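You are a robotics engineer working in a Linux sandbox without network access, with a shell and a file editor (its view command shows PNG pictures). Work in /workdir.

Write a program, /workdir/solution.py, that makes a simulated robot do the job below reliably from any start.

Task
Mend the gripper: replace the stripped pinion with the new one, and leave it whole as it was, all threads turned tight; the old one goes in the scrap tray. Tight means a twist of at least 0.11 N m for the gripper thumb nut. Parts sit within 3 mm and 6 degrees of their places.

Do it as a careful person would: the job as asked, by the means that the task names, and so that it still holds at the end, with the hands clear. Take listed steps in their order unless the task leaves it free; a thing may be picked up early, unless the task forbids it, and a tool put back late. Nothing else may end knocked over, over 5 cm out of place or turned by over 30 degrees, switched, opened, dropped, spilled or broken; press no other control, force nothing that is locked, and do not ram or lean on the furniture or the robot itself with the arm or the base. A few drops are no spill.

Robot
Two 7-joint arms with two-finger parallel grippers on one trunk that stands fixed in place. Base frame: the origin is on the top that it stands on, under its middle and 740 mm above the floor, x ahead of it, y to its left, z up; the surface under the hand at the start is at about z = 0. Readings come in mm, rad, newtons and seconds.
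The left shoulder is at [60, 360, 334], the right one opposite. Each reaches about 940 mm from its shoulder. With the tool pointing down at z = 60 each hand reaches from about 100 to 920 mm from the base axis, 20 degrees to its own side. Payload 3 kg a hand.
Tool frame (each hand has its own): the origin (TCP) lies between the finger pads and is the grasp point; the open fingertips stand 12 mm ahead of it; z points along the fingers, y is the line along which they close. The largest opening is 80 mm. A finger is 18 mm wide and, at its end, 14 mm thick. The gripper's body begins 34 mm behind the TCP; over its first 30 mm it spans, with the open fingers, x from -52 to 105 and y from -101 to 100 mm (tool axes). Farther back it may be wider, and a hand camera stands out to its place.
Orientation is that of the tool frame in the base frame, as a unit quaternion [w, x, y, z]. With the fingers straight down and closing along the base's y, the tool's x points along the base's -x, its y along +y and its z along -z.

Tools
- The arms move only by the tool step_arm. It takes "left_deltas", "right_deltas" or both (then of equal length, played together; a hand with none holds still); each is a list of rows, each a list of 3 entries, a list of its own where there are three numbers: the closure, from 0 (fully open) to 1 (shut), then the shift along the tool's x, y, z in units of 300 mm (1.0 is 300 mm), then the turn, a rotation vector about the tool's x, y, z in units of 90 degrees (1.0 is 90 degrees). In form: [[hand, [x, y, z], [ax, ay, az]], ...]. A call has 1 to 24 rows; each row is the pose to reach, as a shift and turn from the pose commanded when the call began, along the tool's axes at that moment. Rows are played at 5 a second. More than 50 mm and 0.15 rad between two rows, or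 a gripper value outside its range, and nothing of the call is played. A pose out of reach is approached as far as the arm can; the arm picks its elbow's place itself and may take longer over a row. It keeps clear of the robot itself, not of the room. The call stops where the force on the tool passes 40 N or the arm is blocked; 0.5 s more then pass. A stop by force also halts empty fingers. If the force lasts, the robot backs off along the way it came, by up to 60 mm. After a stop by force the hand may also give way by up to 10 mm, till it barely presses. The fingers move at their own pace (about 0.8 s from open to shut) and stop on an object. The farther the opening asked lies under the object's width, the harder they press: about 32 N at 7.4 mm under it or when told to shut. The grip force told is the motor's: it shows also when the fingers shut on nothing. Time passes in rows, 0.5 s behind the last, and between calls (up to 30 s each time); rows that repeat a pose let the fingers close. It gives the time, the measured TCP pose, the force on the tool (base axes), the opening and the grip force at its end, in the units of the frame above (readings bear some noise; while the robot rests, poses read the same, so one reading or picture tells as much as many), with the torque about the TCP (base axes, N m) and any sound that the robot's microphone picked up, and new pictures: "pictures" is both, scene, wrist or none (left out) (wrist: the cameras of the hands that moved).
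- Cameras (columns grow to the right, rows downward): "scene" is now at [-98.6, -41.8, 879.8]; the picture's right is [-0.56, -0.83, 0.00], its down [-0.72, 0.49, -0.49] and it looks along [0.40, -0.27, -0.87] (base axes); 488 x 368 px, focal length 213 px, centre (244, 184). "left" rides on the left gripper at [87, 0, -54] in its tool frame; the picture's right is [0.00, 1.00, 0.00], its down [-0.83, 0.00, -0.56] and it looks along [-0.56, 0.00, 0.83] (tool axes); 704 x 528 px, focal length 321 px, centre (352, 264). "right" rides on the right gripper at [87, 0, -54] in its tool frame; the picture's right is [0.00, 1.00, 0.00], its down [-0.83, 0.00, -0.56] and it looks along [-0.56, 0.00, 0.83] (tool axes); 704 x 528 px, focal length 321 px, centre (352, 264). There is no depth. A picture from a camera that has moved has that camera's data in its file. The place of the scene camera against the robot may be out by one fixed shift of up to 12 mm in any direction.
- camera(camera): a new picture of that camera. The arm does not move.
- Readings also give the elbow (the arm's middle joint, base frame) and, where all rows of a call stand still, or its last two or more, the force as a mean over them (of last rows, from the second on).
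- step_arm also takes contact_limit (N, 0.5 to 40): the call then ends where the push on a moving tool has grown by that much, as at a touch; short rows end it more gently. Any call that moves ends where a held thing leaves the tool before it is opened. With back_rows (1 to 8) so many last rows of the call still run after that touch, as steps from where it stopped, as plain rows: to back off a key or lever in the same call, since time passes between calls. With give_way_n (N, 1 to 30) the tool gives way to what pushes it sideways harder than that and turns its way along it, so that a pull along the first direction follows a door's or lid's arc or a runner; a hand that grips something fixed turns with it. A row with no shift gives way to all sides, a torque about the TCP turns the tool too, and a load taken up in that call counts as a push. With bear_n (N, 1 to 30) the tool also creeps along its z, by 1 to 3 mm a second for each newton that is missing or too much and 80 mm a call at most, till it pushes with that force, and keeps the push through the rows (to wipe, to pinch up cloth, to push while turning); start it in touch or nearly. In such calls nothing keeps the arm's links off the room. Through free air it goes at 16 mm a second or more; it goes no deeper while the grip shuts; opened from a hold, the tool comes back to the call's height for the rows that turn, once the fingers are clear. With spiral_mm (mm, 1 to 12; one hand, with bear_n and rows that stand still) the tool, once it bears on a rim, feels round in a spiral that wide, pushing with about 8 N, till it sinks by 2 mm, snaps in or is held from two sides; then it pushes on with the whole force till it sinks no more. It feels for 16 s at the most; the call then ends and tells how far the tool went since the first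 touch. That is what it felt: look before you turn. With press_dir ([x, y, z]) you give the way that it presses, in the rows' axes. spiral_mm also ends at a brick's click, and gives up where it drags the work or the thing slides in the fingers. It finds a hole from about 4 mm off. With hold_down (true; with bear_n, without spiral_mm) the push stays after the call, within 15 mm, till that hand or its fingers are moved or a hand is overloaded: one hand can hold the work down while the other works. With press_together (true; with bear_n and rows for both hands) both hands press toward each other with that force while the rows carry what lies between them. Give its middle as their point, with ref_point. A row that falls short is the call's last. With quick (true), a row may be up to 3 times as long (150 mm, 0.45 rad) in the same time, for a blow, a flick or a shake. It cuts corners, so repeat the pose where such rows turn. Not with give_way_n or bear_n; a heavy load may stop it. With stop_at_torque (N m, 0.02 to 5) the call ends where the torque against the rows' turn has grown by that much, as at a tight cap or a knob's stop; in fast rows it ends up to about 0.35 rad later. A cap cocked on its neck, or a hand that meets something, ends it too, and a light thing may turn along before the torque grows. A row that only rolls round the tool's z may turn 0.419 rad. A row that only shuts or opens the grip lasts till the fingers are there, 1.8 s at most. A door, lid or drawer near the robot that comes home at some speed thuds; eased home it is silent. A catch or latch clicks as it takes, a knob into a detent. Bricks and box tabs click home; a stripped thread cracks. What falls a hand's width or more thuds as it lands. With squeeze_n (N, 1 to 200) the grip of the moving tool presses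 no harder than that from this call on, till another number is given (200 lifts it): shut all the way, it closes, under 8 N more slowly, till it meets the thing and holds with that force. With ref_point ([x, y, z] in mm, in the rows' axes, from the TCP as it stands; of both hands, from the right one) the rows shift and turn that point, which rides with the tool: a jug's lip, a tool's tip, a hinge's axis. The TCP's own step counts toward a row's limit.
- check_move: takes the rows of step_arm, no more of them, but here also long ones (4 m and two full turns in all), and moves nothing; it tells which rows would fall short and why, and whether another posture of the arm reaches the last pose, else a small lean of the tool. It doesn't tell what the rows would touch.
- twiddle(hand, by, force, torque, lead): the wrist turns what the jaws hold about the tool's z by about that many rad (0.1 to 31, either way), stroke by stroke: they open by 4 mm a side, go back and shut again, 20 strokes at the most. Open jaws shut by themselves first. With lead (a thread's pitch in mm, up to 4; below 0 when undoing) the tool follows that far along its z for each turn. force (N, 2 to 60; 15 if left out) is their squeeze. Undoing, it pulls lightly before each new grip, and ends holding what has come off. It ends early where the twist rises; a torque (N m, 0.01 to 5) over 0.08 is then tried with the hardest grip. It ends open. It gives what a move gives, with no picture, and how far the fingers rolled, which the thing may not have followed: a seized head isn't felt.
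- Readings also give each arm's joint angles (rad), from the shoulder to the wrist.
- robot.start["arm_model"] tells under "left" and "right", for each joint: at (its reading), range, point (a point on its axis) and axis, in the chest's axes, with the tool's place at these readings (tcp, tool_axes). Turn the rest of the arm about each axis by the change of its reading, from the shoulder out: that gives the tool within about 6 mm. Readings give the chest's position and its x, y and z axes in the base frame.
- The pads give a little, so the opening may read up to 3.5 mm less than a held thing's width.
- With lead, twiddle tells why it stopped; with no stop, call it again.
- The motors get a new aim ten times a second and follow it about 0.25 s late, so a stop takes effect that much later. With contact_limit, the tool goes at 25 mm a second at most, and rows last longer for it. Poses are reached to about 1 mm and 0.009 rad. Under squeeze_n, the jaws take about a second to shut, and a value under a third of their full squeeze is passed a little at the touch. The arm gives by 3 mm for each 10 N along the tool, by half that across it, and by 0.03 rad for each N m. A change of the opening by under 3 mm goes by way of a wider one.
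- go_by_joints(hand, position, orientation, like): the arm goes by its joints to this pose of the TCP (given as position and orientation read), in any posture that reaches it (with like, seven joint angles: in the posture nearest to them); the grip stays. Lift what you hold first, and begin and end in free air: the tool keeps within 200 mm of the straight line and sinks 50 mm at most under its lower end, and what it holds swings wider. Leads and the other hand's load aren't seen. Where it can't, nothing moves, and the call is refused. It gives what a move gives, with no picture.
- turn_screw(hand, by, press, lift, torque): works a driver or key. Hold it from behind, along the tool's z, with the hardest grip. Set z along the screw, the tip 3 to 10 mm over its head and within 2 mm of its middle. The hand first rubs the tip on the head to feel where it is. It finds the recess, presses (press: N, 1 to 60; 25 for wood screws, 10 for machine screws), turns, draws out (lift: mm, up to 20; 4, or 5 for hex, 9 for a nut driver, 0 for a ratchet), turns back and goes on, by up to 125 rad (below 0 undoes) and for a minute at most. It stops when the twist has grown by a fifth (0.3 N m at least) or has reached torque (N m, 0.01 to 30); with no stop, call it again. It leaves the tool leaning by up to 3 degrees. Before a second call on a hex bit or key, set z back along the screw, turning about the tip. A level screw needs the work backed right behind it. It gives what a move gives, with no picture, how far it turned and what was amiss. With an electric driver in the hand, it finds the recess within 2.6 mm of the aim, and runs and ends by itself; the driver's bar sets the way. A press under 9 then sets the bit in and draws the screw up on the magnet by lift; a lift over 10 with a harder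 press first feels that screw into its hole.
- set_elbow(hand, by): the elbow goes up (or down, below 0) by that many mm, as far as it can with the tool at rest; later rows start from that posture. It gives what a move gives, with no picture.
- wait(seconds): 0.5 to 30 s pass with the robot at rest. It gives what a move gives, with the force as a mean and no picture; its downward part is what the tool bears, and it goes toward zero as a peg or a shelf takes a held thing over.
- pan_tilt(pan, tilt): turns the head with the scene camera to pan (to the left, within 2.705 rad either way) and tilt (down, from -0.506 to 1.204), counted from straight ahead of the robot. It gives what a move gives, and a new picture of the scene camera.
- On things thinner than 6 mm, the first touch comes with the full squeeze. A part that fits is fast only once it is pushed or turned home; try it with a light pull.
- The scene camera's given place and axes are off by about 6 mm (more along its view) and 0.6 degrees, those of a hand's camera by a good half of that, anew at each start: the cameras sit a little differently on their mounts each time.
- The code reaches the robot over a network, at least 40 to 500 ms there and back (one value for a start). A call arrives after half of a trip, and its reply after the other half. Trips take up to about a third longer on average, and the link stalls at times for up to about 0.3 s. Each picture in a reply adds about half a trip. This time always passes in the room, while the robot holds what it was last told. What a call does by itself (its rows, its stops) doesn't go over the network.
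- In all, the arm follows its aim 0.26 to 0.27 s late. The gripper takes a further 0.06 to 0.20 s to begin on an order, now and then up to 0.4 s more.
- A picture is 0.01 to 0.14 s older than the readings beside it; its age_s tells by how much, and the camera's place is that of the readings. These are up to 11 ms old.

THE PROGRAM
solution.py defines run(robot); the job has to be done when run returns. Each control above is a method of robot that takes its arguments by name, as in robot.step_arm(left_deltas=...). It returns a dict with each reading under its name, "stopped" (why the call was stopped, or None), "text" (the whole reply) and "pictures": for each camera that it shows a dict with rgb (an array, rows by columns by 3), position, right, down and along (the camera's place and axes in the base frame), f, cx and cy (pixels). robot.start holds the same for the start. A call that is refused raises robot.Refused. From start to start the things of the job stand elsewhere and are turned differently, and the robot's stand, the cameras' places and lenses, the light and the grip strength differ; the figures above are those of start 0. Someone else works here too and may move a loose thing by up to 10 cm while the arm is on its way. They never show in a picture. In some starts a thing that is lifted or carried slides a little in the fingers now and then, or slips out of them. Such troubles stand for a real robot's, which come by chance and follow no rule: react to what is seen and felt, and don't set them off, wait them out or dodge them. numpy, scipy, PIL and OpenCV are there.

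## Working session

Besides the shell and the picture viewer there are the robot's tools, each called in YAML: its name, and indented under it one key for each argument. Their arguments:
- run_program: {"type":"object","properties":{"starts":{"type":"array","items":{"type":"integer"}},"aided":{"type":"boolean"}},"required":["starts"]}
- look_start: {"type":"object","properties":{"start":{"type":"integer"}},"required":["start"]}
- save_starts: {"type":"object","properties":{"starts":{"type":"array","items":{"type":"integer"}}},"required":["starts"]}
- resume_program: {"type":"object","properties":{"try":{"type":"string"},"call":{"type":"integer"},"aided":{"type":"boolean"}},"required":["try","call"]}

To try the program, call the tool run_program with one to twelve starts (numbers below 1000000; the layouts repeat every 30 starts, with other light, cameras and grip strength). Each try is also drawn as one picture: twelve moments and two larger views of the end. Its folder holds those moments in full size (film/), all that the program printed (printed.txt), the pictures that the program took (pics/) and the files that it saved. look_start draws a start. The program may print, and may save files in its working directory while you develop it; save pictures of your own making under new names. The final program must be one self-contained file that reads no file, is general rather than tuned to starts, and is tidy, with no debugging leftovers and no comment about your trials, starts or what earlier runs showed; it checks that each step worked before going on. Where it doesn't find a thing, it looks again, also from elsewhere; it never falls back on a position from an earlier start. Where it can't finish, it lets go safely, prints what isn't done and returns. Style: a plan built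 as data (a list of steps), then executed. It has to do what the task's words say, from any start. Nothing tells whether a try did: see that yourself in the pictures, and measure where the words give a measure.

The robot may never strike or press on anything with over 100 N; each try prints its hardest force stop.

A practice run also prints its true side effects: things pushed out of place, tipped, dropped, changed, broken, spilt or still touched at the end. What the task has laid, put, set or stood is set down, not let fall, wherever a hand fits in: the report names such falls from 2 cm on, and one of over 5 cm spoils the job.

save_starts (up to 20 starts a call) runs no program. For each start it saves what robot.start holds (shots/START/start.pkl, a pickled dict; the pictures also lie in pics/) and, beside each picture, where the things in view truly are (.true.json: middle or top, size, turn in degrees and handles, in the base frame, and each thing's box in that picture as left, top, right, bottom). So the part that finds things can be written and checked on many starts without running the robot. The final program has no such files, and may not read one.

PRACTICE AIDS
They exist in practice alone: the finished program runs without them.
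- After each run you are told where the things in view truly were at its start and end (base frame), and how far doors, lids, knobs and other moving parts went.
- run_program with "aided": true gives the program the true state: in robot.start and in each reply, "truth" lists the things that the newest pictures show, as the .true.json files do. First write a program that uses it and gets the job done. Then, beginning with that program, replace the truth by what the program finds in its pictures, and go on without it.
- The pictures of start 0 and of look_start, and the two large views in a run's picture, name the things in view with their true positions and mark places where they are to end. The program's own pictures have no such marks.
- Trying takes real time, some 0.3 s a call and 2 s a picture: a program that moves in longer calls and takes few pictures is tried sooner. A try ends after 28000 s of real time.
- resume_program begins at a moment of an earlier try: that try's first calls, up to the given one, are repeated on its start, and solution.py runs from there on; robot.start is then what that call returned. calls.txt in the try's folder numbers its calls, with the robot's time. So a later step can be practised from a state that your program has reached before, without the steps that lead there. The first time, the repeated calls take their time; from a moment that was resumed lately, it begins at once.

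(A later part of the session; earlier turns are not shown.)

```bash
cd /workdir/dev; cat src/b_vision.py
```

```text
# ---------------------------------------------------------------- Seeing

def sample(image, pixels, order=1):
    return ndimage.map_coordinates(image, [pixels[..., 1], pixels[..., 0]], order=order)


def morph(mask, operation, size):
    kernel = cv2.getStructuringElement(cv2.MORPH_ELLIPSE, (int(size) | 1,) * 2)
    return cv2.morphologyEx(mask.astype(np.uint8), operation, kernel) > 0


def patches(mask, least):
    """The connected patches of a mask that have at least so many pixels."""
    count, labels, stats, _ = cv2.connectedComponentsWithStats(mask.astype(np.uint8))
    return [labels == k for k in range(1, count) if stats[k, cv2.CC_STAT_AREA] >= least]


class View:
    """One picture with its camera. Tints are taken against the bench's wood, which cancels the light."""
    FINE = 3

    def __init__(self, picture, mount, fingers):
        axes = Rotation.from_matrix(np.c_[picture['right'], picture['down'], picture['along']])
        self.given = frame(picture['position'], axes.as_rotvec())
        self.pose = self.given @ mount
        self.f, self.centre = picture['f'], np.array([picture['cx'], picture['cy']]) - 0.5
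        self.rgb = picture['rgb'].astype(np.float32)
        self.size = self.rgb.shape[:2]
        self.clear = self.draw(fingers, fine=1) == 0
        log = np.log(cv2.GaussianBlur(self.rgb, (0, 0), 0.8) + 6)
        tints = np.stack([log[..., 0] - log[..., 1], log[..., 1] - log[..., 2], log[..., 1]])
        woody = (abs(tints[0] - 0.23) < 0.12) & (abs(tints[1] - 0.38) < 0.2)
        if not woody.any():
            raise Fault('the bench is not in the picture')
        red, warm, self.light = tints - np.median(tints[:, woody], 1)[:, None, None]
        cool = -red - warm
        tests = {'yellow': [(warm - 0.25) / 0.12, (0.25 - red) / 0.1],
                 'orange': [(red - 0.24) / 0.1, (warm + 0.02) / 0.08],
                 'red': [(red - 0.42) / 0.15, (0.02 - warm) / 0.08],
                 'blue': [(cool - np.clip(cool, 0.3, 0.8)) / 0.2],
                 'grey': [(cool - 0.2) / 0.1, (0.8 - cool) / 0.15],
                 'black': [(cool - 0.2) / 0.1, (0.8 - cool) / 0.15, (-0.5 - self.light) / 0.2],
                 'white': [(cool - 0.15) / 0.1, (self.light + 0.45) / 0.2],
                 'wood': [(0.13 - abs(red)) / 0.05, (0.15 - abs(cool)) / 0.05 + 2 * (cool < 0)]}
        self.colours = {name: np.clip(np.min(test, 0), -1, 1) * self.clear for name, test in tests.items()}

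    def project(self, points, camera=None):
        rays = carry(inv(self.pose if camera is None else camera), points)
        return self.centre + self.f * rays[..., :2] / np.maximum(rays[..., 2:], 1)

    def ray(self, pixel):
        ray = self.pose[:3, :3] @ np.r_[(pixel - self.centre) / self.f, 1]
        return ray / norm(ray)

    def on_level(self, pixel, z):
        ray = self.ray(pixel)
        return self.pose[:3, 3] + ray * (z - self.pose[2, 3]) / min(ray[2], -1e-3)

    def draw(self, solids, bores=(), fine=FINE):
        """The mask of what the solids cover, at `fine` times the picture's size."""
        def hull(points):
            pixels = (self.project(points.reshape(-1, 3)) + 0.5) * fine - 0.5
            return cv2.convexHull(np.clip(pixels, -1e4, 1e4).astype(np.float32))

        mask = np.zeros(np.multiply(self.size, fine), np.uint8)
        for solid in solids:
            cv2.fillConvexPoly(mask, np.int32(np.round(hull(solid))), 1)
        for low, high in bores:
            area, through = cv2.intersectConvexConvex(hull(low), hull(high))
            if area > 0:
                cv2.fillConvexPoly(mask, np.int32(np.round(through)), 0)
        return mask

    def cover(self, shape, pose):
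        return (self.draw([carry(pose, solid) for solid in shape.solids], fine=1) > 0) & self.clear

    def share(self, shape, pose):
        """How much of what the shape would cover here has its colour."""
        cover = self.cover(shape, pose)
        return (cover & (self.colours[shape.colour] > 0)).sum() / max(cover.sum(), 1)

    def sightings(self, shape):
        """(likeness, rough pose) of the patches on the bench that could be the shape, the best first."""
        by_wood = morph(morph(self.colours['wood'] > 0, cv2.MORPH_OPEN, 5), cv2.MORPH_DILATE, 11)
        mask = np.zeros(self.size, bool)
        for patch in patches(self.colours[shape.colour] > 0, 25):
            if by_wood[morph(patch, cv2.MORPH_GRADIENT, 3)].mean() > 0.15:
                mask |= patch
        found = []
        for group in patches(morph(mask, cv2.MORPH_DILATE, 0.7 * shape.radius * self.f / self.pose[2, 3]), 60):
            hull = cv2.convexHull(cv2.findNonZero(np.uint8(group & mask)))
            patch = cv2.fillConvexPoly(np.zeros(self.size, np.uint8), hull, 1) > 0
            x, y, _ = self.on_level(np.array(ndimage.center_of_mass(patch))[::-1], shape.height / 2)
            poses = [flat(x, y, 0, yaw) for yaw in shape.yaws]
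            likeness = [(cover & patch).sum() / (cover | patch).sum() for cover in (self.cover(shape, p) for p in poses)]
            if max(likeness) > 0.35:
                found.append((max(likeness), poses[np.argmax(likeness)]))
        return sorted(found, key=lambda sighting: -sighting[0])

    def outline(self, shape, pose, reach):
        """Seek the picture's edges within `reach` pixels of the shape's outline.

        Gives the shape's points that have an edge, their normals in the picture, where the edges
        lie along these, and how many points were tried.
        """
        on_rims = shape.rims is not None and reach <= 3
        points, tangents = shape.rims if on_rims else shape.edges
        at = self.project(carry(pose, points))
        along = self.project(carry(pose, points + 0.1 * tangents)) - at
        normal = along[:, ::-1] * (1, -1) / (norm(along, axis=1)[:, None] + 1e-9)
        keep = sample(self.clear, at, 0)
        if not on_rims:
            mask = self.draw([carry(pose, s) for s in shape.solids], [carry(pose, b) for b in shape.bores])
            inner, outer = (sample(mask, (at + s * normal + 0.5) * self.FINE - 0.5, 0).astype(int) for s in (-0.4, 0.4))
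            keep &= inner != outer
            normal *= (inner - outer)[:, None]
        points, at, normal = points[keep], at[keep], normal[keep]

        steps = np.arange(-reach - 2, reach + 2.01, 0.25)
        across = at[:, None] + steps[:, None] * normal[:, None]
        colour = sample(self.colours[shape.colour], across)
        slope = sum(ndimage.gaussian_filter1d(sample(self.rgb[..., c], across), 2.5, order=1) ** 2 for c in range(3))
        shifts, middle = steps[8:-8], slope[:, 8:-8]
        if on_rims:
            peak = (middle >= slope[:, 7:-9]) & (middle > slope[:, 9:-7]) & (middle > 1)
            score = peak * middle ** 0.5 * np.exp(-(shifts / reach) ** 2) * (colour.max(1, keepdims=True) > 0)
        else:
            total = np.cumsum(colour, 1)
            inside, outside = (total[:, 8:-8] - total[:, :-16]) / 8, (total[:, 8:-8] - total[:, 16:]) / 8
            score = (np.minimum(inside, outside) > 0.1) * (inside + outside + 0.5 - 0.5 * abs(shifts) / reach)
        rough = shifts[score.argmax(1)]
        weight = slope ** 2 * np.exp(-((steps - rough[:, None]) / (0.8 if on_rims else 1.5)) ** 4) + 1e-30
        place = (at * normal).sum(1) + weight @ steps / weight.sum(1)
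        found = score.max(1) > 0
        return points[found], normal[found], place[found], len(points)


@dataclass
class Match:
    pose: np.ndarray
    quality: float
    good: bool
    mount: np.ndarray


ON_LEVEL = (10, 10, 0, 0, 0, 0.2)
ANY_WAY = (10, 10, 10, 0.3, 0.3, 0.3)
NEAR, WIDE = (12, 6, 3, 2, 2), (40, 25, 12, 6, 4, 3, 2, 2)


def fit(views, shape, pose, freedom, reaches=NEAR, axes=None, calibrate=False):
    """Move the shape till its outline lies on the edges in the views.

    `freedom` is the likely shift and turn along `axes` (the base's, if none are given).
    With `calibrate`, the camera's seat on the hand is fitted along with it.
    """
    axes = frame(pose[:3, 3]) if axes is None else axes
    spread = np.r_[freedom, np.array([4, 4, 4, 0.006, 0.006, 0.006]) * calibrate]
    free = np.flatnonzero(spread)

    def unpack(x):
        move = np.zeros(12)
        move[free] = x * spread[free]
        return axes @ frame(move[:3], move[3:6]) @ inv(axes) @ pose, frame(move[6:9], move[9:])

    def cameras(mount):
        return [view.given @ mount if calibrate else view.pose for view in views]

    def misfit(x):
        moved, mount = unpack(x)
        return np.concatenate([(view.project(carry(moved, points), camera) * normal).sum(1) - place
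                               for view, camera, (points, normal, place, _) in zip(views, cameras(mount), edges)])

    def cost(x, scale):
        error = misfit(x)
        return np.r_[error / (1 + (error / scale) ** 2) ** 0.25 / 1.5, x]

    x = np.zeros(len(free))
    for reach in reaches:
        edges = [view.outline(shape, unpack(x)[0], reach) for view in views]
        x = least_squares(cost, x, max_nfev=12, args=(0.25 * reach,)).x
        for view, camera in zip(views, cameras(unpack(x)[1])):
            view.pose = camera
    quality = (abs(misfit(x)) < 1.2).sum() / max(sum(edge[3] for edge in edges), 20)
    return Match(unpack(x)[0], quality, quality >= shape.fair, unpack(x)[1])


def best(matches):
    return max(matches, key=lambda match: match.quality)


class Bench:
    """A map from the overview: where the bench is bare, and how high things stand on it."""
    CELL = 5
    LEAFLET_SLOPE, LEAFLET_TOP, CLUTTER_TOP = 1.9, 280, 75

    def __init__(self, views, housing):
        self.cells = np.moveaxis(np.mgrid[100:750:self.CELL, -750:750:self.CELL, :1], 0, -1)[:, :, 0].astype(float)
        seen, taken, white, dull = np.zeros((4, *self.cells.shape[:2]), bool)
        for view in views:
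            pixels = view.project(self.cells)
            edges = ndimage.gaussian_gradient_magnitude(cv2.medianBlur(view.light, 5), 1.5)
            plain = (view.colours['wood'] > 0) & (edges < 0.045)
            seen |= sample(view.clear, pixels, 0)
            taken |= sample(morph(view.clear & ~plain, cv2.MORPH_DILATE, 3), pixels, 0)
            white |= sample(view.colours['white'], pixels) > 0
            dull |= sample(view.colours['grey'], pixels) > 0
        self.room = ndimage.distance_transform_edt(np.pad(seen & ~taken, 1))[1:-1, 1:-1] * self.CELL

        ahead = self.cells[..., 0] > 220
        clutter = morph(dull, cv2.MORPH_OPEN, 5) & ahead & (norm(self.cells - housing[:3, 3], axis=2) > 230)
        sheets = morph(ndimage.binary_fill_holes(morph(white & ahead, cv2.MORPH_CLOSE, 3)), cv2.MORPH_OPEN, 9)
        behind = np.cumsum(sum(patches(sheets, 600), np.zeros_like(seen)), 0) > 0
        ramp = np.minimum(np.cumsum(behind, 0) * self.CELL * self.LEAFLET_SLOPE, self.LEAFLET_TOP)
        self.heights = np.maximum(ndimage.maximum_filter1d(ramp, 7, axis=1), clutter * ~behind * self.CLUTTER_TOP)
        self.tops = np.dstack([self.cells[..., :2], self.heights])[self.heights > 0]
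```

```bash
cd /workdir/dev; cat src/c_hand.py
```

```text
# ---------------------------------------------------------------- Moving

class Hand:
    """One arm. `aim` is the pose last commanded, `pose` the one last measured.

    `load` is the part in its fingers, and `hold` that part's pose in the tool frame.
    """
    OPEN = 80

    def __init__(self, robot, side):
        self.robot, self.side = robot, side
        self.outward = 1 if side == 'left' else -1
        self.shoulder = np.array([60.0, 360.0 * self.outward])
        self.mount, self.calibrated = np.eye(4), False
        self.load = self.hold = None
        self.read(robot.start)
        self.aim, self.opening = self.pose, self.OPEN

    def read(self, reply):
        w, x, y, z = reply[self.side + '_orientation']
        self.pose = frame(reply[self.side + '_position'], Rotation.from_quat([x, y, z, w]).as_rotvec())
        self.width = reply[self.side + '_grip_width']
        self.reply = reply

    def polar(self, point):
        """A point's distance and bearing from the shoulder, and its height."""
        x, y = point[:2] - self.shoulder
        return np.array([np.hypot(x, y), np.arctan2(y, x), point[2]])

    def point(self, distance, bearing, z):
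        return np.r_[self.shoulder + distance * np.array([np.cos(bearing), np.sin(bearing)]), z]

    def easy_yaw(self, point):
        """The yaw at which the last joint is in the middle of its range."""
        return self.polar(point)[1] - self.outward * PI / 4

    def yaw(self, pose):
        easy = self.easy_yaw(pose[:3, 3])
        return easy + wrap(heading(pose) - easy)

    def line(self, start, goal, pace=40):
        """Poses from start to goal, `pace` mm apart, that swing round the shoulder."""
        a, b = self.polar(start[:3, 3]), self.polar(goal[:3, 3])
        spin = self.yaw(goal) - self.yaw(start)
        lean = rotvec(inv(flat(0, 0, 0, spin) @ start) @ goal)
        count = int(max(norm((b - a) * (1, max(a[0], b[0]), 1)) / pace, (abs(spin) + norm(lean)) / 0.14)) + 1
        poses = []
        for t in np.arange(1, count + 1) / count:
            pose = flat(0, 0, 0, t * spin) @ start @ frame(turn=t * lean)
            pose[:3, 3] = self.point(*(a + t * (b - a)))
            poses.append(pose)
        return poses

    def rows(self, poses, opening):
        steps = [inv(self.aim) @ pose for pose in poses]
        return {self.side + '_deltas': [[1 - opening / self.OPEN, (step[:3, 3] / 300).tolist(),
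                                         (rotvec(step) / (PI / 2)).tolist()] for step in steps]}

    def reaches(self, poses):
        some = poses[::-int(np.ceil(len(poses) / 24))][::-1]
        try:
            return 'every row is in reach' in self.robot.check_move(**self.rows(some, self.opening))['text']
        except self.robot.Refused:
            return False

    def follow(self, poses, opening=None, **options):
        """Go through the poses. Tells whether a touch or twist named in `options` ended the move."""
        self.opening = self.opening if opening is None else opening
        for first in range(0, len(poses), 24):
            some = poses[first:first + 24]
            self.read(self.robot.step_arm(**self.rows(some, self.opening), **options))
            stop, short = self.reply['stopped'] or '', 'out of reach' in self.reply['text']
            self.aim = self.pose if stop or short or 'bear_n' in options else some[-1]
            if self.load and ('left the tool' in stop or self.width < self.load.width - 4.5):
                part, self.load = self.load, None
                part.pose, part.known = flat(*self.pose[:2, 3], 0), False
                raise Fault(f'the {part.name} slipped out of the fingers')
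            if 'asked' in stop:
                return True
            if stop or short:
                raise Fault(stop or 'a pose was out of reach')
        return False

    def go(self, goal=None, opening=None, pace=40, **options):
        return self.follow(self.line(self.aim, self.aim if goal is None else goal, pace), opening, **options)

    def settle(self, goal):
        """Take out what the arm stands off the goal."""
        for _ in range(5):
            error, twist = goal[:3, 3] - self.pose[:3, 3], rotvec(inv(self.pose) @ goal)
            if norm(error[:2]) < 0.3 and abs(error[2]) < 1 and norm(twist) < 0.008:
                return
            self.go(frame(0.7 * error) @ self.aim @ frame(turn=0.5 * twist))

    def rub(self, goal, width, twist):
        """Bear lightly on the load and rub it round about the goal, so that it sinks in where it fits."""
        centre = raised(goal, self.aim[2, 3] - goal[2, 3])
        pivot = frame((centre @ self.hold)[:3, 3])
        poses = []
        for phase in np.arange(1, 25) * PI / 24:
            swell = np.sqrt(abs(np.sin(phase)))
            offset = flat(*swell * np.array([width * np.cos(7 * phase), width * np.sin(7 * phase), 0, twist * np.sin(4 * phase)]))
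            poses.append(pivot @ offset @ inv(pivot) @ centre)
        self.follow(poses, bear_n=4)

    def close_on(self, part):
        self.follow([self.aim] * 2, part.width - 8.5)
        if abs(self.width - part.width) > 3:
            self.go(opening=part.opening)
            raise Fault(f'the fingers did not close on the {part.name}')

    def lift_force(self):
        """The mean upward force on the tool at rest."""
        self.follow([self.aim] * 8)
        return self.reply[self.side + '_mean force'][2]

    def look(self):
        self.follow([self.aim], pictures='wrist')
        y = self.width / 2
        finger = [prism(oblong(10.5, 8, y=y + 7.5), -9, 13.5),
                  prism(oblong(12, 14, y=y + 20), -40, -6, oblong(11, 8, y=y + 9))]
        fingers = [carry(self.pose, solid * (1, side, 1)) for solid in finger for side in (1, -1)]
        return View(self.reply['pictures'][self.side], self.mount, fingers)

    def clearance(self, pose, opening, tops):
        """How far the hand at this pose stays from the bench and from obstacles, given by their tops."""
        half = opening / 2
        boxes = [(-10, 10, half + 14, 12), (-12, 12, half + 24, -6), (-35, 35, 101, -34), (-52, 105, 50, -34)]
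        if self.load:
            boxes.append((-25, 80, 20, 28))
        x, y, z = carry(inv(pose), tops[norm(tops[:, :2] - pose[:2, 3], axis=1) < 220]).T
        gaps = [np.max([near - x, x - far, abs(y) - wide, z - front], 0).min(initial=99) for near, far, wide, front in boxes]
        lowest = min(carry(pose, ring(oblong((far - near) / 2, wide, x=(far + near) / 2), front))[:, 2].min()
                     for near, far, wide, front in boxes[:4])
        return min(gaps) if lowest > 1.5 else -1


class Strokes:
    """A hand that stands at a thumb nut and turns it, stroke by stroke, between two yaws.

    It presses down all the while, for nothing else keeps the housing from turning along:
    the greater the twist, the deeper it aims below the place where it grips.
    """
    LIGHT, FIRM, HARD = 3.0, 5.0, 7.5

    def __init__(self, hand, nut, top, low, high):
        self.hand, self.nut, self.low, self.high = hand, nut, low, high
        self.top = top
        self.place = hand.aim[:3, 3] - (0, 0, top)

    def at(self, yaw, dz=0.0):
        return pointing(self.place + (0, 0, self.top + dz), yaw)

    def roll(self, start, turn, step, dz=0.0, rise=0.0):
        count = int(abs(turn) / step) + 1
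        return [self.at(start + turn * k / count, dz + rise * k / count) for k in range(1, count + 1)]

    def stroke(self, turn, step, press, **options):
        """One stroke, which undoes the nut if `turn` is above 0. Tells whether the twist ended it."""
        hand = self.hand
        start = (self.low + self.high - turn) / 2
        hand.follow(self.roll(hand.yaw(hand.aim), start - hand.yaw(hand.aim), 0.4))
        hand.follow([self.at(start, -press * share) for share in (0, 0.4, 0.8, 1)], self.nut.width - 8.5)
        if abs(hand.width - self.nut.width) > 3:
            raise Fault(f'the fingers did not close on the {self.nut.name}')
        rise = np.clip(self.top + LEAD * turn / (2 * PI), TIGHT_TOP, LOOSE_TOP) - self.top
        tight = hand.follow(self.roll(start, turn, step, -press, rise), **options)
        self.top += 0 if tight else rise
        hand.go(self.at(hand.yaw(hand.aim)))
        hand.go(opening=self.nut.opening)
        return tight

    def wind(self, turns, step, press, **options):
        count = int(np.ceil(abs(turns) * 2 * PI / (self.high - self.low)))
        return any(self.stroke(turns * 2 * PI / count, step, press, **options) for _ in range(count))

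    def draw_up(self):
        """Run the nut down: briskly at first, and slowly where it may come snug. Tells whether it did."""
        brisk = max((self.top - TIGHT_TOP) / LEAD - 1.3, 0)
        self.wind(-brisk, 0.4, self.LIGHT, stop_at_torque=TIGHT[1])
        return self.wind(-3, 0.12, self.FIRM, stop_at_torque=SNUG)

    def is_free(self):
        """Lift the nut a little: while the thread still holds, the housing hangs on it."""
        hand, middle = self.hand, self.at((self.low + self.high) / 2)
        hand.go(middle)
        empty = hand.lift_force()
        hand.close_on(self.nut)
        hand.go(raised(middle, 4), pace=2)
        free = hand.lift_force() > empty - 0.9
        if not free:
            hand.go(middle, pace=2)
            hand.go(opening=self.nut.opening)
        return free
```

```bash
cd /workdir/dev; sed -n 1,380p src/d_job.py
```

```text
# ---------------------------------------------------------------- The job

LEAD = 1.0                              # the studs' pitch
TIGHT_TOP, LOOSE_TOP = 71.0, 77.0       # the top of a nut that is screwed home, and of one that lies on its thread
JAW_TOP = 94.0
PITCH_RADIUS = 15.0                     # the pinion's
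HOVER = 135.0                           # a tool at this height carries any part over the jaws
SNUG, TIGHT = 0.09, (0.18, 0.15, 0.13)  # N m; the later ones serve where the fingers slip before the first


@dataclass(eq=False)
class Thing:
    name: str
    shape: Shape
    pose: np.ndarray = None


@dataclass(eq=False)
class Part(Thing):
    grip: tuple = None          # where the tool takes it, in its own frame
    width: float = 0            # between the fingers that hold it
    opening: float = 0          # of the fingers that come for it
    seat: np.ndarray = None     # its pose in the housing, as it is put in
    lead_in: float = 0          # how far above its seat it can first meet the housing
    twist: float = 0            # how far it is turned to and fro when it catches on its way in
    play: tuple = None          # how far it may shift and turn in the fingers
    fitted: bool = True         # it sits in the housing
    known: bool = False         # its pose has been measured from close by
    tool: np.ndarray = None     # the tool's pose when it was last let go
    socket: np.ndarray = None   # the tool's pose when it was lifted out


def thumb_nut(name, y):
    return Part(name, NUT, None, (0, 0, 16), 23, 31, flat(0, y, 61), 6, 0, (0.5, 0, 3, 0, 0, 0))


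def pinion(name, shape, fitted):
    return Part(name, shape, None, (0, 0, 26.5), 15, 27, flat(0, 0, 36), 20, 0.17, (0.5, 0, 3, 0, 0, 0), fitted)


def area(half_x, half_y, z, x=0.0):
    """Points that cover a level oblong."""
    xs, ys = np.meshgrid(np.linspace(-half_x, half_x, int(half_x / 4) + 2), np.linspace(-half_y, half_y, int(half_y / 4) + 2))
    return ring(np.c_[xs.ravel() + x, ys.ravel()], z)


HOUSING_TOPS = np.vstack([area(70, 31, 47), area(12, 52, LOOSE_TOP), area(6, 9, JAW_TOP, 40), area(6, 9, JAW_TOP, -40)])
TRAY_TOPS = along_edges(sides(ring(oblong(60, 45), 24)), 6)[0]
TRAY_FLOOR = 4.0


class Job:
    """What is known of the things, and the steps of the plan. A step that raises Fault may be run again."""

    def __init__(self, robot):
        self.hands = [Hand(robot, 'left'), Hand(robot, 'right')]
        self.hand = self.worker = None
        self.housing, self.tray = Thing('gripper housing', HOUSING), Thing('scrap tray', TRAY)
        self.nuts = [thumb_nut('first thumb nut', 40), thumb_nut('second thumb nut', -40)]
        self.bridge = Part('bearing bridge', BRIDGE, None, (27, 0, 15.5), 27, 38, flat(0, 0, 47, PI / 2), 20, 0.025,
                           (3, 0, 3, 0, 0.1, 0))
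        self.old, self.new = pinion('stripped pinion', OLD_PINION, True), pinion('new pinion', NEW_PINION, False)
        self.parts = [*self.nuts, self.bridge, self.old, self.new]
        self.jaws = [Part('jaw', JAW, None, (41, 0, 91), 18, 32, flat(0, 0, 0, yaw)) for yaw in (0, PI)]
        self.bench = self.home = self.jaw_homes = None
        self.bad_spots = []

    # ---- Getting about

    def loose(self):
        return [part for part in self.parts if not part.fitted and part is not self.hand.load]

    def obstacles(self, without=()):
        tops = [(self.housing, HOUSING_TOPS), (self.tray, TRAY_TOPS)] + [(p, p.shape.points[::5]) for p in self.loose()]
        return np.vstack([self.bench.tops] + [carry(thing.pose, top) for thing, top in tops if thing not in without])

    def way(self, goal, opening):
        """A clear path to the goal, as low as may be."""
        hand, tops = self.hand, self.obstacles()
        pace = 28 if hand.load else 40
        for height in (0, 70, HOVER, 180, 240, 320, 400):
            start, end = (raised(pose, max(0, height - pose[2, 3])) for pose in (hand.aim, goal))
            across = hand.line(start, end, pace)
            if all(hand.clearance(pose, max(opening, hand.opening), tops) >= 6 for pose in [start, *across]):
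                break
        return hand.line(hand.aim, start, pace) + across + hand.line(end, goal, pace)

    def travel(self, goal, opening=None):
        self.hand.follow(self.way(goal, opening or self.hand.opening), opening)

    @staticmethod
    def hover(goal):
        """The pose from which the tool goes straight down to the goal."""
        return drawn_back(goal, HOVER - goal[2, 3] if goal[2, 3] > 55 else 50)

    def choose(self, goals, opening, without=(), like=None, margin=4):
        """The easiest of the tool poses that is clear of obstacles and within reach; None if there is none."""
        hand, tops = self.hand, self.obstacles(without)
        like = hand.yaw(hand.aim if like is None else like)
        options = []
        for goal in goals:
            room = hand.clearance(goal, opening, tops)
            twist = abs(hand.yaw(goal) - hand.easy_yaw(goal[:3, 3]))
            stretch = hand.polar(drawn_back(goal, 170)[:3, 3])[0]
            if room >= margin and twist < 2.65 and 230 < stretch < 840:
                options.append((8 * abs(hand.yaw(goal) - like) + 10 * max(twist - 1.8, 0) + 80 * tilt(goal @ pointing((0, 0, 0), 0))
                                + 0.6 * max(290 - stretch, stretch - 785, 0) - min(room, 22), goal))
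        for _, goal in sorted(options, key=lambda option: option[0])[:30]:
            if hand.reaches(self.way(self.hover(goal), opening) + [goal]):
                return goal
        return None

    def station(self, hand, pitch=0.0):
        return pointing((300, 240 * hand.outward, 400), 0, pitch)

    def use(self, hand):
        """Make this the hand that works, with the other one swung out of its way."""
        if hand is not self.hand:
            for other in self.hands:
                if other is not hand:
                    if other is self.hand:
                        self.travel(self.station(other), Hand.OPEN)
                    bearing = other.outward * 1.75
                    other.go(pointing(other.point(580, bearing, 430), bearing))
            hand.go(self.station(hand))
            self.hand = hand
        if not hand.calibrated:
            self.calibrate()

    # ---- Finding things

    def look_at(self, point, above, turn=0.0):
        """A view of the point from about `above` mm over it, with the hand turned from its bearing."""
        hand, tops = self.hand, self.obstacles()
        opening = hand.opening if hand.load else Hand.OPEN
        distance, bearing, z = hand.polar(point)
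        easy = np.clip(distance, 300, 760)
        for higher in (0, 50, 110, 190, 280):
            for yaw in bearing + turn + np.array([0, 0.35, -0.35]):
                goal = pointing(hand.point(easy, bearing, min(z + above + higher + abs(easy - distance), 400)), yaw)
                if hand.clearance(goal, opening, tops) >= 12 and hand.reaches(path := self.way(goal, opening)):
                    hand.follow(path, opening)
                    return hand.look()
        raise Fault('there is no way to look there')

    def track(self, thing, view):
        """Measure a thing that is thought to stand near its known pose. Tells whether the view bears it out."""
        shape, pose = thing.shape, thing.pose
        matches = [fit([view], shape, pose, ON_LEVEL if shape.period else (10, 10, 0, 0, 0, 0), NEAR)]
        for _, rough in view.sightings(shape)[:2]:
            if apart(rough, pose) < (130 if thing in (self.housing, self.tray) else 25):
                turn = wrap(heading(rough) - heading(pose), shape.period) if shape.period else 0
                start = flat(*rough[:2, 3], pose[2, 3], turn) @ frame(-pose[:3, 3]) @ pose
                matches.append(fit([view], shape, start, ON_LEVEL if shape.period else (10, 10, 0, 0, 0, 0),
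                                   WIDE if shape.radius > 40 else NEAR))
        match = best(matches)
        if match.good:
            thing.pose = match.pose
        return match.good

    def search(self, thing):
        """Rough poses of what could be the thing, seen from more and more places round where it last was."""
        last, tried = thing.pose, []
        for x, y, above, turn in ((0, 0, 170, 0), (0, 0, 300, 1), (0, 0, 300, -1), (-120, 0, 380, 0),
                                  (0, 260, 380, 0), (0, -260, 380, 0), (130, 0, 380, 0)):
            try:
                view = self.look_at(np.r_[last[:2, 3] + (x, y), 0], above, turn)
            except Fault:
                continue
            for _, rough in sorted(view.sightings(thing.shape), key=lambda s: apart(s[1], last) / 600 - s[0])[:3]:
                if all(apart(rough, other) > 20 for other in tried):
                    tried.append(rough)
                    yield rough

    def find(self, thing, guesses=()):
        """Look for a thing till it is found and measured."""
        last = thing.pose
        for rough in chain(guesses, self.search(thing)):
            if isinstance(thing, Part):
                thing.pose = rough
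                if self.examine(thing):
                    return
            else:
                thing.pose = flat(*rough[:3, 3], heading(last) + wrap(heading(rough) - heading(last), PI))
                if self.track(thing, self.look_at(rough[:3, 3], 170)):
                    return
            thing.pose = last
        raise Fault(f'the {thing.name} is not to be found')

    def examine(self, part):
        """Measure from three sides how a loose part lies. Tells whether it is there."""
        shape, views, rays = part.shape, [], []
        for turn in (0, 1.1, -1.1):
            view = self.look_at(np.r_[part.pose[:2, 3], 0], 80, turn)
            near = min((pose for _, pose in view.sightings(shape)), key=lambda pose: apart(pose, part.pose), default=None)
            if near is not None and apart(near, part.pose) < 45:
                ray = view.ray(view.project(carry(near, (0, 0, shape.height / 2))))
                rays.append((np.eye(3) - np.outer(ray, ray), view.pose[:3, 3]))
                part.pose = near if not views else part.pose
            elif not views:
                return False
            views.append(view)
        if len(rays) < 2:
            return False
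        middle = np.linalg.solve(sum(across for across, _ in rays), sum(across @ origin for across, origin in rays))

        def lying(lean, toward, spin):
            start = flat(*middle, toward) @ frame(turn=(0, lean, 0)) @ flat(0, 0, -0.45 * shape.height, spin)
            match = fit(views, shape, start, ANY_WAY, WIDE[1:] if shape.radius > 40 else NEAR)
            match.quality -= 0.1 * max(-2 - carry(match.pose, shape.points)[:, 2].min(), 0)
            return match

        matches = []
        for lean in (0, 0.4, PI, PI / 2):
            if not matches or best(matches).quality < shape.fair + 0.2:
                towards = np.arange(6) * PI / 3 if 0 < lean < PI else [0]
                spins = shape.yaws if len(shape.yaws) < 3 else [heading(part.pose)]
                matches += [lying(lean, toward, spin - toward) for toward in towards for spin in spins]
        pose = best(matches).pose
        if best(matches).quality < shape.fair or any(apart(pose, other.pose) < 10 for other in self.loose() if other is not part):
            return False
        if tilt(pose) < 0.1 and abs(pose[2, 3]) < 3:
            pose = fit(views, shape, flat(*pose[:2, 3], 0, heading(pose)), ON_LEVEL).pose
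        part.pose, part.known = pose, True
        return True

    def approach(self, thing, goals, opening=None, **options):
        """Hover over the best of the tool poses that `goals` gives for the thing, and look once more.

        Gives that pose, set right by what was seen, and the view; None if no pose is within reach.
        """
        for _ in range(4):
            before = thing.pose
            goal = self.choose(goals(), opening or self.hand.opening, **options)
            if goal is None:
                return None, None
            self.travel(self.hover(goal), opening)
            view = self.hand.look()
            if not self.track(thing, view):
                self.find(thing)
            elif apart(before, thing.pose) < 10 and norm(rotvec(inv(before) @ thing.pose)) < 0.3:
                return thing.pose @ inv(before) @ goal, view
        raise Fault(f'the {thing.name} does not stay in its place')

    def approach_housing(self, goals, opening=None, **options):
        goal, view = self.approach(self.housing, goals, opening, without=[self.housing], **options)
        if goal is None:
            raise Fault('the hand cannot reach into the housing')
        return goal, view

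    # ---- Handling parts

    def descend(self, goal, last=32):
        """Bring the open fingers down round a part, feeling their way for the last stretch."""
        hand = self.hand
        near = drawn_back(goal, last)
        hand.go(near, pace=25)
        hand.settle(near)
        if hand.go(hand.aim @ inv(near) @ goal, pace=5, contact_limit=5):
            raise Fault('the fingers met something on their way down')
        hand.settle(goal)

    def grasp(self, part, pose, goal):
        self.descend(goal, 42 if part.fitted else 32)
        self.hand.close_on(part)
        self.lift(part, pose)

    def lift(self, part, pose):
        """Raise the part that the fingers have closed on."""
        hand = self.hand
        hand.load, hand.hold = part, inv(hand.pose) @ pose
        hand.hold[1, 3] = 0
        if part is self.bridge:
            hand.hold[:3, :3] = flat(0, 0, 0, -wrap(heading(hand.hold), PI))[:3, :3] @ hand.hold[:3, :3]
        start = hand.aim
        if part.fitted:
            part.socket = start
            if hand.go(raised(start, part.lead_in + 4), pace=4, contact_limit=2.5):
                hand.go(start, pace=3, contact_limit=5)
                self.let_go()
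                raise Fault(f'the {part.name} does not come out')
            part.fitted = False
        hand.go(self.hover(start), pace=15)

    def rise(self):
        self.hand.go(self.hover(self.hand.aim), pace=20)

    def let_go(self):
        hand = self.hand
        part, hand.load = hand.load, None
        part.pose, part.tool = hand.pose @ hand.hold, hand.aim
        hand.follow([hand.aim] * 2, part.opening)
        self.rise()

    def check_hold(self, view):
        """See how the load sits in the fingers; it may have slid."""
        hand = self.hand
        match = fit([view], hand.load.shape, hand.pose @ hand.hold, hand.load.play, axes=hand.pose)
        if match.quality > 0.7 * hand.load.shape.fair:
            hand.hold = inv(hand.pose) @ match.pose

    @staticmethod
    def turns(part):
        """The turns about its own axis that leave a part as it is."""
        return [flat(0, 0, 0, yaw) for yaw in np.arange(0, 6.28, part.shape.period or PI / 12)]

    def between_jaws(self, part, goals):
        """Leave out the tool poses whose fingers would meet the jaws."""
        return [goal for goal in goals if part not in (self.old, self.new)
                or abs(wrap(heading(goal) - heading(self.housing.pose), PI)) < 0.7]

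    def take_out(self, part):
        def goals():
            return self.between_jaws(part, [self.housing.pose @ part.seat @ turn @ pointing(part.grip, 0)
                                            for turn in self.turns(part)])

        goal, _ = self.approach_housing(goals, part.opening)
        self.grasp(part, self.housing.pose @ part.seat, goal)

    def pick_up(self, part):
        """Pick up a loose part. Tells whether the hand reaches it."""
        def goals():
            return [part.pose @ turn @ pointing(part.grip, 0, pitch)
                    for turn in self.turns(part) for pitch in (0, 0.25, -0.25, 0.45, -0.45)]

        if not part.known:
            self.find(part, [part.pose])
        goal, _ = self.approach(part, goals, part.opening + 4, without=[part], like=part.tool)
        if goal is not None:
            self.grasp(part, part.pose, goal)
        return goal is not None

    def lower(self, goal, floor):
        """Lower the load till it touches, and let go of it if that is at the level expected."""
        hand = self.hand
        touched = (hand.go(raised(goal, 10), pace=5, contact_limit=4)
                   or hand.go(raised(goal, -8), pace=2.5, contact_limit=2.5))
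        bottom = carry(hand.pose @ hand.hold, hand.load.shape.points)[:, 2].min()
        if not touched or bottom > floor + 8:
            hand.go(self.hover(goal), pace=15)
            raise Fault(f'the {hand.load.name} did not come to rest')
        self.let_go()

    def spots(self, part):
        """Bare places for a part, the handiest first."""
        cells, need = self.bench.cells[::3, ::3].reshape(-1, 3), max(part.shape.radius + 12, 42)
        free = (self.bench.room[::3, ::3].ravel() >= need) & (cells[:, 0] > 140)
        taken = [(self.housing.pose, 100), (self.tray.pose, 80), *((pose, 10) for pose in self.bad_spots),
                 *((other.pose, other.shape.radius + 15) for other in self.loose())]
        for pose, radius in taken:
            free &= norm(cells[:, :2] - pose[:2, 3], axis=1) >= radius + need
        cost = norm(cells[:, :2] - self.housing.pose[:2, 3], axis=1) + 0.5 * norm(cells[:, :2] - self.hand.aim[:2, 3], axis=1)
        for hand in self.hands:
            distance = norm(cells[:, :2] - hand.shoulder, axis=1)
            cost += 4 * np.maximum(330 - distance, 0) + 4 * np.maximum(distance - 720, 0)
        for _ in range(12):
            if free.any():
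                spot = cells[np.where(free, cost, np.inf).argmin()]
                free &= norm(cells - spot, axis=1) > 35
                yield flat(*spot)

    def put_down(self):
        """Stand the load on a bare place of the bench."""
        hand, part = self.hand, self.hand.load
        self.check_hold(hand.look())
        for spot in self.spots(part):
            goals = [spot @ flat(0, 0, 0, yaw) @ inv(hand.hold) for yaw in np.arange(16) * PI / 8]
            goal = self.choose(goals, part.opening + 4, margin=15)
            if goal is not None:
                self.travel(self.hover(goal))
                self.bad_spots.append(spot)
                self.lower(goal, 0)
                self.bad_spots.pop()
                part.pose = flat(*part.pose[:2, 3], 0, heading(part.pose))
                part.known = self.track(part, hand.look())
                return
        raise Fault(f'there is no room for the {part.name}')

    def other_hand(self):
```

```bash
cd /workdir/dev; sed -n 381,740p src/d_job.py
```

```text
        return self.hands[self.hand is self.hands[0]]

    def fetch(self, part):
        """Get a loose part into the working hand, held square. The other hand may have to bring it."""
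        for _ in range(5):
            if not self.pick_up(part):
                self.use(self.other_hand())
                continue
            square = tilt(self.hand.hold @ pointing((0, 0, 0), 0)) < 0.05 and tilt(part.pose) < 0.01
            if square and self.hand is self.worker:
                return
            self.put_down()
            self.use(self.worker)
        raise Fault(f'the {part.name} cannot be picked up')

    def put_in(self, part):
        """Lower the held part onto its seat, feeling round for it if it does not go in at once."""
        hand = self.hand

        def upright(turn):
            seat = self.housing.pose @ part.seat @ turn
            tool = pointing((0, 0, 0), heading(seat @ inv(hand.hold)))
            return frame(seat[:3, 3] - carry(tool, hand.hold[:3, 3])) @ tool

        def short():
            return (hand.pose @ hand.hold)[2, 3] - part.seat[2, 3]

        for width in (1.0, 1.6, 2.4):
            goal, view = self.approach_housing(lambda: self.between_jaws(part, map(upright, self.turns(part))), like=part.socket)
            self.check_hold(view)
            if tilt(hand.hold @ pointing((0, 0, 0), 0)) > 0.07:
                raise Fault(f'the {part.name} has tipped in the fingers')
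            goal = min(map(upright, self.turns(part)), key=lambda tool: norm(rotvec(inv(goal) @ tool)))
            above = raised(goal, part.lead_in + 5)
            hand.go(above, pace=15)
            hand.settle(above)
            hand.go(raised(hand.aim, -part.lead_in - 9), pace=2.5, contact_limit=3)
            for _ in range(3):
                if short() > 2:
                    hand.rub(goal, width, part.twist * np.sqrt(width))
            if short() <= 3.2:
                self.let_go()
                part.fitted = True
                return
            hand.go(raised(hand.aim, above[2, 3] - hand.aim[2, 3]), pace=3)
            hand.go(self.hover(goal), pace=15)
        raise Fault(f'the {part.name} does not go onto its seat')

    def check_seat(self, part, view):
        """How high the view shows the part over its seat; None if it does not show it there."""
        seat = self.housing.pose @ part.seat
        freedom = (0.3, 0.3, 6, 0, 0, 0.1 if part.shape.period else 0)
        match = best([fit([view], part.shape, raised(seat, dz), freedom) for dz in (-4, 2)])
        return match.pose[2, 3] - seat[2, 3] if match.good else None

    def look_into_housing(self, slants=(0, 0.3, -0.3, 0.6, -0.6)):
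        """A view from over the housing's middle, along the bridge or at one of the slants to it."""
        def goals():
            return [self.housing.pose @ pointing((0, 0, HOVER), yaw + side) for yaw in slants for side in (PI / 2, -PI / 2)]
        return self.approach_housing(goals, Hand.OPEN)[1]

    # ---- Jaws

    def jaw_places(self):
        """How far out each jaw stands on its track."""
        places = [None, None]
        for slants in ((0, 0.3, -0.3), (0.5,), (-0.5,), (0.9, -0.9)):
            try:
                view = self.look_into_housing(slants)
            except Fault:
                continue
            for k, jaw in enumerate(self.jaws):
                track = self.housing.pose @ jaw.seat
                match = best([fit([view], JAW, track @ frame((x, 0, 0)), (3, 0.5, 0, 0, 0, 0), NEAR[1:], track)
                              for x in (0, -3, 3, -6, 6, -10, 10)])
                if match.good and places[k] is None:
                    jaw.pose, places[k] = match.pose, (inv(track) @ match.pose)[0, 3]
            if None not in places:
                return np.array(places)
        raise Fault('the jaws are not to be made out')

    def shift_jaw(self, jaw, place, by, twist):
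        """Grip a jaw and slide it outward by so much; with it, turn the housing by the twist."""
        hand = self.hand

        def goals():
            return [self.housing.pose @ jaw.seat @ frame((place, 0, 0)) @ pointing(jaw.grip, yaw) for yaw in (0, PI)]

        goal, _ = self.approach_housing(goals, jaw.opening)
        self.descend(goal, 20)
        hand.close_on(jaw)
        track = self.housing.pose @ jaw.seat
        moves = [track @ flat(0, 0, 0, t * twist) @ frame((t * by, 0, 0)) @ inv(track) for t in np.arange(1, 9) / 8]
        end = moves[-1] @ hand.pose
        hand.follow([move @ hand.aim for move in moves])
        hand.settle(end)
        self.housing.pose = self.housing.pose @ flat(0, 0, 0, twist)
        hand.go(opening=jaw.opening)
        self.rise()

    # ---- Thumb nuts

    def at_nut(self, nut):
        """Bring the open fingers round a nut on its stud. Gives the strokes that turn it."""
        hand = self.hand

        def tool(yaw, top=TIGHT_TOP):
            return pointing((*(self.housing.pose @ nut.seat)[:2, 3], top + 2), yaw)

        def grid():
            return hand.easy_yaw(tool(0)[:3, 3]) + np.arange(-12, 13) * 0.2

        _, view = self.approach_housing(lambda: [tool(yaw) for yaw in grid()], nut.opening)
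        height = self.check_seat(nut, view)
        if height is None or height > 3:
            nut.fitted, nut.known, nut.pose = False, False, flat(*tool(0)[:2, 3], 0)
            raise Fault(f'the {nut.name} is not on its stud')
        top = np.clip(LOOSE_TOP + height, TIGHT_TOP, LOOSE_TOP)

        yaws, tops, now = grid(), self.obstacles([self.housing]), hand.yaw(hand.aim)
        clear = [hand.clearance(tool(yaw), nut.opening, tops) >= 12 for yaw in yaws]
        within_reach = cache(lambda k: hand.reaches(hand.line(hand.aim, raised(tool(yaws[k]), 60)) + [tool(yaws[k])]))
        spans = [range(k, k + n + 1) for n in (16, 12, 9, 7, 5, 4, 3) for k in range(len(yaws) - n)]
        for span in sorted(spans, key=lambda span: (-len(span), abs(yaws[span].mean() - now))):
            if all(clear[k] for k in span) and all(within_reach(k) for k in [span[0], span[-1], *span[2:-1:3]]):
                goal = tool(yaws[span].mean(), top)
                self.travel(self.hover(goal))
                self.descend(goal)
                return Strokes(hand, nut, top, yaws[span[0]], yaws[span[-1]])
        raise Fault(f'there is no room to turn the {nut.name}')

    def break_loose(self, strokes):
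        """Start a tight nut with a short stroke, and see that the housing has not turned along."""
        before = heading(self.housing.pose)
        strokes.stroke(0.45, 0.08, Strokes.HARD)
        if self.track(self.housing, self.hand.look()) and wrap(heading(self.housing.pose) - before) > 0.3:
            strokes.stroke(-0.45, 0.08, Strokes.LIGHT)
            raise Fault(f'the {strokes.nut.name} does not come loose')

    def unscrew(self, nut):
        """Undo a nut and lift it off."""
        strokes = self.at_nut(nut)
        if strokes.top < TIGHT_TOP + 1.5:
            self.break_loose(strokes)
        for turns in ((LOOSE_TOP - strokes.top) / LEAD + 0.5, 1, 1):
            strokes.wind(turns, 0.4, Strokes.LIGHT)
            if strokes.is_free():
                self.lift(nut, self.hand.pose @ inv(pointing((0, 0, nut.grip[2] + 2), 0)))
                return
        raise Fault(f'the {nut.name} does not come off')

    # ---- Steps of the plan

    def survey(self):
        """Find the housing, the tray and the new pinion from above, and map the bench."""
        things = [self.housing, self.tray, self.new]
        for hand in self.hands:
            hand.go(raised(hand.aim, max(400 - hand.aim[2, 3], 0)), Hand.OPEN)
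        views = []
        for shift, yaw in ((0, 0), (-110, 0.4), (110, -0.4)):
            for hand in self.hands:
                for pitch in (0, 0.4):
                    hand.go(flat(abs(shift) / 3, shift * hand.outward, 0) @ self.station(hand, pitch) @ flat(0, 0, 0, yaw))
                    views.append(hand.look())
            for thing in things:
                centre = flat(300, 0, 0) if self.housing.pose is None else self.housing.pose
                seen = [sighting for view in views for sighting in view.sightings(thing.shape)]
                thing.pose = max(seen, key=lambda s: s[0] - apart(s[1], centre) / 2000, default=(0, None))[1]
            if all(thing.pose is not None for thing in things):
                break
        else:
            raise Fault('not in sight: ' + ', '.join(thing.name for thing in things if thing.pose is None))
        self.bench = Bench(views, self.housing.pose)

        def handiness(hand):
            housing, *others = (hand.polar(thing.pose[:3, 3])[0] for thing in things)
            return 310 < housing < 740, sum(200 < distance < 790 for distance in others), -abs(housing - 540)

        self.worker = max(self.hands, key=handiness)

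    def calibrate(self):
        """Measure the housing from several sides, and with it how the camera sits on the hand."""
        hand, housing = self.hand, self.housing
        views = [self.look_at(housing.pose[:3, 3], 210)]
        if not self.track(housing, views[0]):
            self.find(housing)
            views = []
        views += [self.look_at(housing.pose[:3, 3], above, turn) for above, turn in ((190, -1.2), (HOVER, -1.2), (HOVER, 0), (HOVER, 1.2))]
        match = fit(views, HOUSING, housing.pose, ON_LEVEL, (20, 10, 5, 3, 2, 2), calibrate=True)
        if match.quality < HOUSING.fair + 0.1:
            raise Fault('the views of the housing do not agree')
        housing.pose, hand.mount, hand.calibrated = match.pose, match.mount, True

    def note_state(self):
        """Note how the gripper stands, so that it can be left so."""
        self.use(self.worker)
        self.jaw_homes = self.jaw_places()
        self.home = self.housing.pose

    def restore(self):
        """Bring the jaws back to their places and the housing to its heading, if the work has shifted them."""
        self.use(self.worker)
        for rounds_left in range(4, -1, -1):
            places = self.jaw_places()
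            shifts, twist = self.jaw_homes - places, wrap(heading(self.home) - heading(self.housing.pose))
            k = abs(shifts).argmax()
            if abs(shifts[k]) < (1.2 if rounds_left else 2.2) and abs(twist) < (0.2 if rounds_left else 0.4):
                self.new.seat = flat(0, 0, self.new.seat[2, 3], places.mean() / PITCH_RADIUS)
                return
            if rounds_left:
                self.shift_jaw(self.jaws[k], places[k], shifts[k], np.clip(twist, -0.4, 0.4) * (abs(twist) > 0.1))
        raise Fault('the jaws do not stay in their places')

    def remove(self, part):
        """Take a nut or the bridge off the housing and lay it on the bench."""
        self.use(self.worker)
        if part.fitted:
            (self.unscrew if part in self.nuts else self.take_out)(part)
            self.put_down()
        if not part.known:
            self.find(part)
        if tilt(part.pose) > 0.01 or apart(part.pose, self.housing.pose) < 120:
            self.fetch(part)
            self.put_down()

    def in_tray(self, part):
        """Look whether the part lies in the tray."""
        view = self.look_at(self.tray.pose[:3, 3], 130)
        if not self.track(self.tray, view):
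            self.find(self.tray)
            view = self.hand.look()
        floor = view.draw([carry(self.tray.pose, prism(oblong(50, 35), TRAY_FLOOR, 12))], fine=1) > 0
        return (floor & (view.colours[part.shape.colour] > 0)).sum() > 0.35 * view.cover(part.shape, self.tray.pose).sum()

    def scrap(self, part):
        """Take the part out and set it down in the tray; the other hand takes over if that is too far."""
        def goals():
            return [self.tray.pose @ flat(x, y, TRAY_FLOOR + 20 * abs(pitch), yaw) @ frame(turn=(0, pitch, 0)) @ inv(self.hand.hold)
                    for x, y in ((0, 0), (18, 0), (-18, 0)) for yaw in np.arange(12) * PI / 6 for pitch in (0, 0.25, -0.25)]

        for _ in range(3):
            if part.fitted:
                self.use(self.worker)
                self.take_out(part)
            elif not part.known and apart(part.pose, self.tray.pose) < 150 and self.in_tray(part):
                return
            elif not self.pick_up(part):
                self.use(self.other_hand())
                continue
            goal, _ = self.approach(self.tray, goals, without=[self.tray])
            if goal is not None:
                self.lower(goal, TRAY_FLOOR)
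                part.known = False
                if self.in_tray(part):
                    return
                raise Fault(f'the {part.name} is not in the tray')
            self.put_down()
            self.use(self.other_hand())
        raise Fault(f'the {part.name} cannot be brought to the tray')

    def install(self, part):
        """Put a loose part on its seat in the housing."""
        self.use(self.worker)
        if not part.fitted:
            self.fetch(part)
            self.put_in(part)
        if part not in self.nuts and self.look_into_housing().share(part.shape, self.housing.pose @ part.seat) < 0.4:
            part.fitted = part.known = False
            raise Fault(f'the {part.name} is not on its seat')

    def run_down(self, nut):
        """Screw a nut on till it is snug."""
        self.install(nut)
        snug = self.at_nut(nut).draw_up()
        self.rise()
        if not snug:
            raise Fault(f'the {nut.name} does not draw up')

    def tighten(self, nut):
        """Give a snug nut its twist, in strokes so short that the housing cannot be spun round."""
        self.install(nut)
        strokes = self.at_nut(nut)
        for twist in TIGHT:
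            if strokes.top < TIGHT_TOP + 1.2 and strokes.stroke(-0.4, 0.08, Strokes.HARD, stop_at_torque=twist):
                self.rise()
                return
            strokes.draw_up()
        raise Fault(f'the {nut.name} does not come tight')

    def inspect(self):
        view = self.look_into_housing()
        for nut in self.nuts:
            height = self.check_seat(nut, view)
            if height is None or LOOSE_TOP + height > TIGHT_TOP + 1.5:
                raise Fault(f'the {nut.name} is not screwed home')

    def withdraw(self):
        self.travel(self.station(self.hand), Hand.OPEN)

    def recover(self):
        """After a fault: empty the hand without dropping anything, and bring it into free air."""
        hand = self.hand
        if hand is None:
            return
        if not hand.load:
            hand.go(opening=max(hand.opening, min(hand.width + 8, Hand.OPEN)))
        if hand.aim[2, 3] < HOVER - 1:
            hand.go(raised(hand.aim, HOVER - hand.aim[2, 3]), pace=15)
        if hand.load:
            self.put_down()


ATTEMPTS = 5


def make_plan(job):
    first, second = job.nuts
    return [('find the things on the bench', job.survey),
            ('note how the gripper stands', job.note_state),
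            ('take off the first thumb nut', job.remove, first),
            ('take off the second thumb nut', job.remove, second),
            ('take off the bearing bridge', job.remove, job.bridge),
            ('put the stripped pinion in the scrap tray', job.scrap, job.old),
            ('line up the jaws', job.restore),
            ('put in the new pinion', job.install, job.new),
            ('put on the bearing bridge', job.install, job.bridge),
            ('screw on the first thumb nut', job.run_down, first),
            ('screw on the second thumb nut', job.run_down, second),
            ('tighten the first thumb nut', job.tighten, first),
            ('tighten the second thumb nut', job.tighten, second),
            ('leave the jaws as they were', job.restore),
            ('check the mended gripper', job.inspect),
            ('take the hands away', job.withdraw)]


def attempt(robot, title, action, *arguments):
    """Tells whether the action went through."""
    try:
        action(*arguments)
    except (Fault, robot.Refused) as fault:
        print(f'Could not {title}: {fault}')
        return False
    return True


def run(robot):
    job = Job(robot)
    plan = make_plan(job)
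    for number, step in enumerate(plan):
        for _ in range(ATTEMPTS):
            if attempt(robot, *step):
                break
            any(attempt(robot, 'free the hand', job.recover) for _ in range(3))
        else:
            print('Not done:', '; '.join(title for title, *_ in plan[number:]))
            return
    print('The gripper is mended, and the stripped pinion is in the scrap tray.')
```

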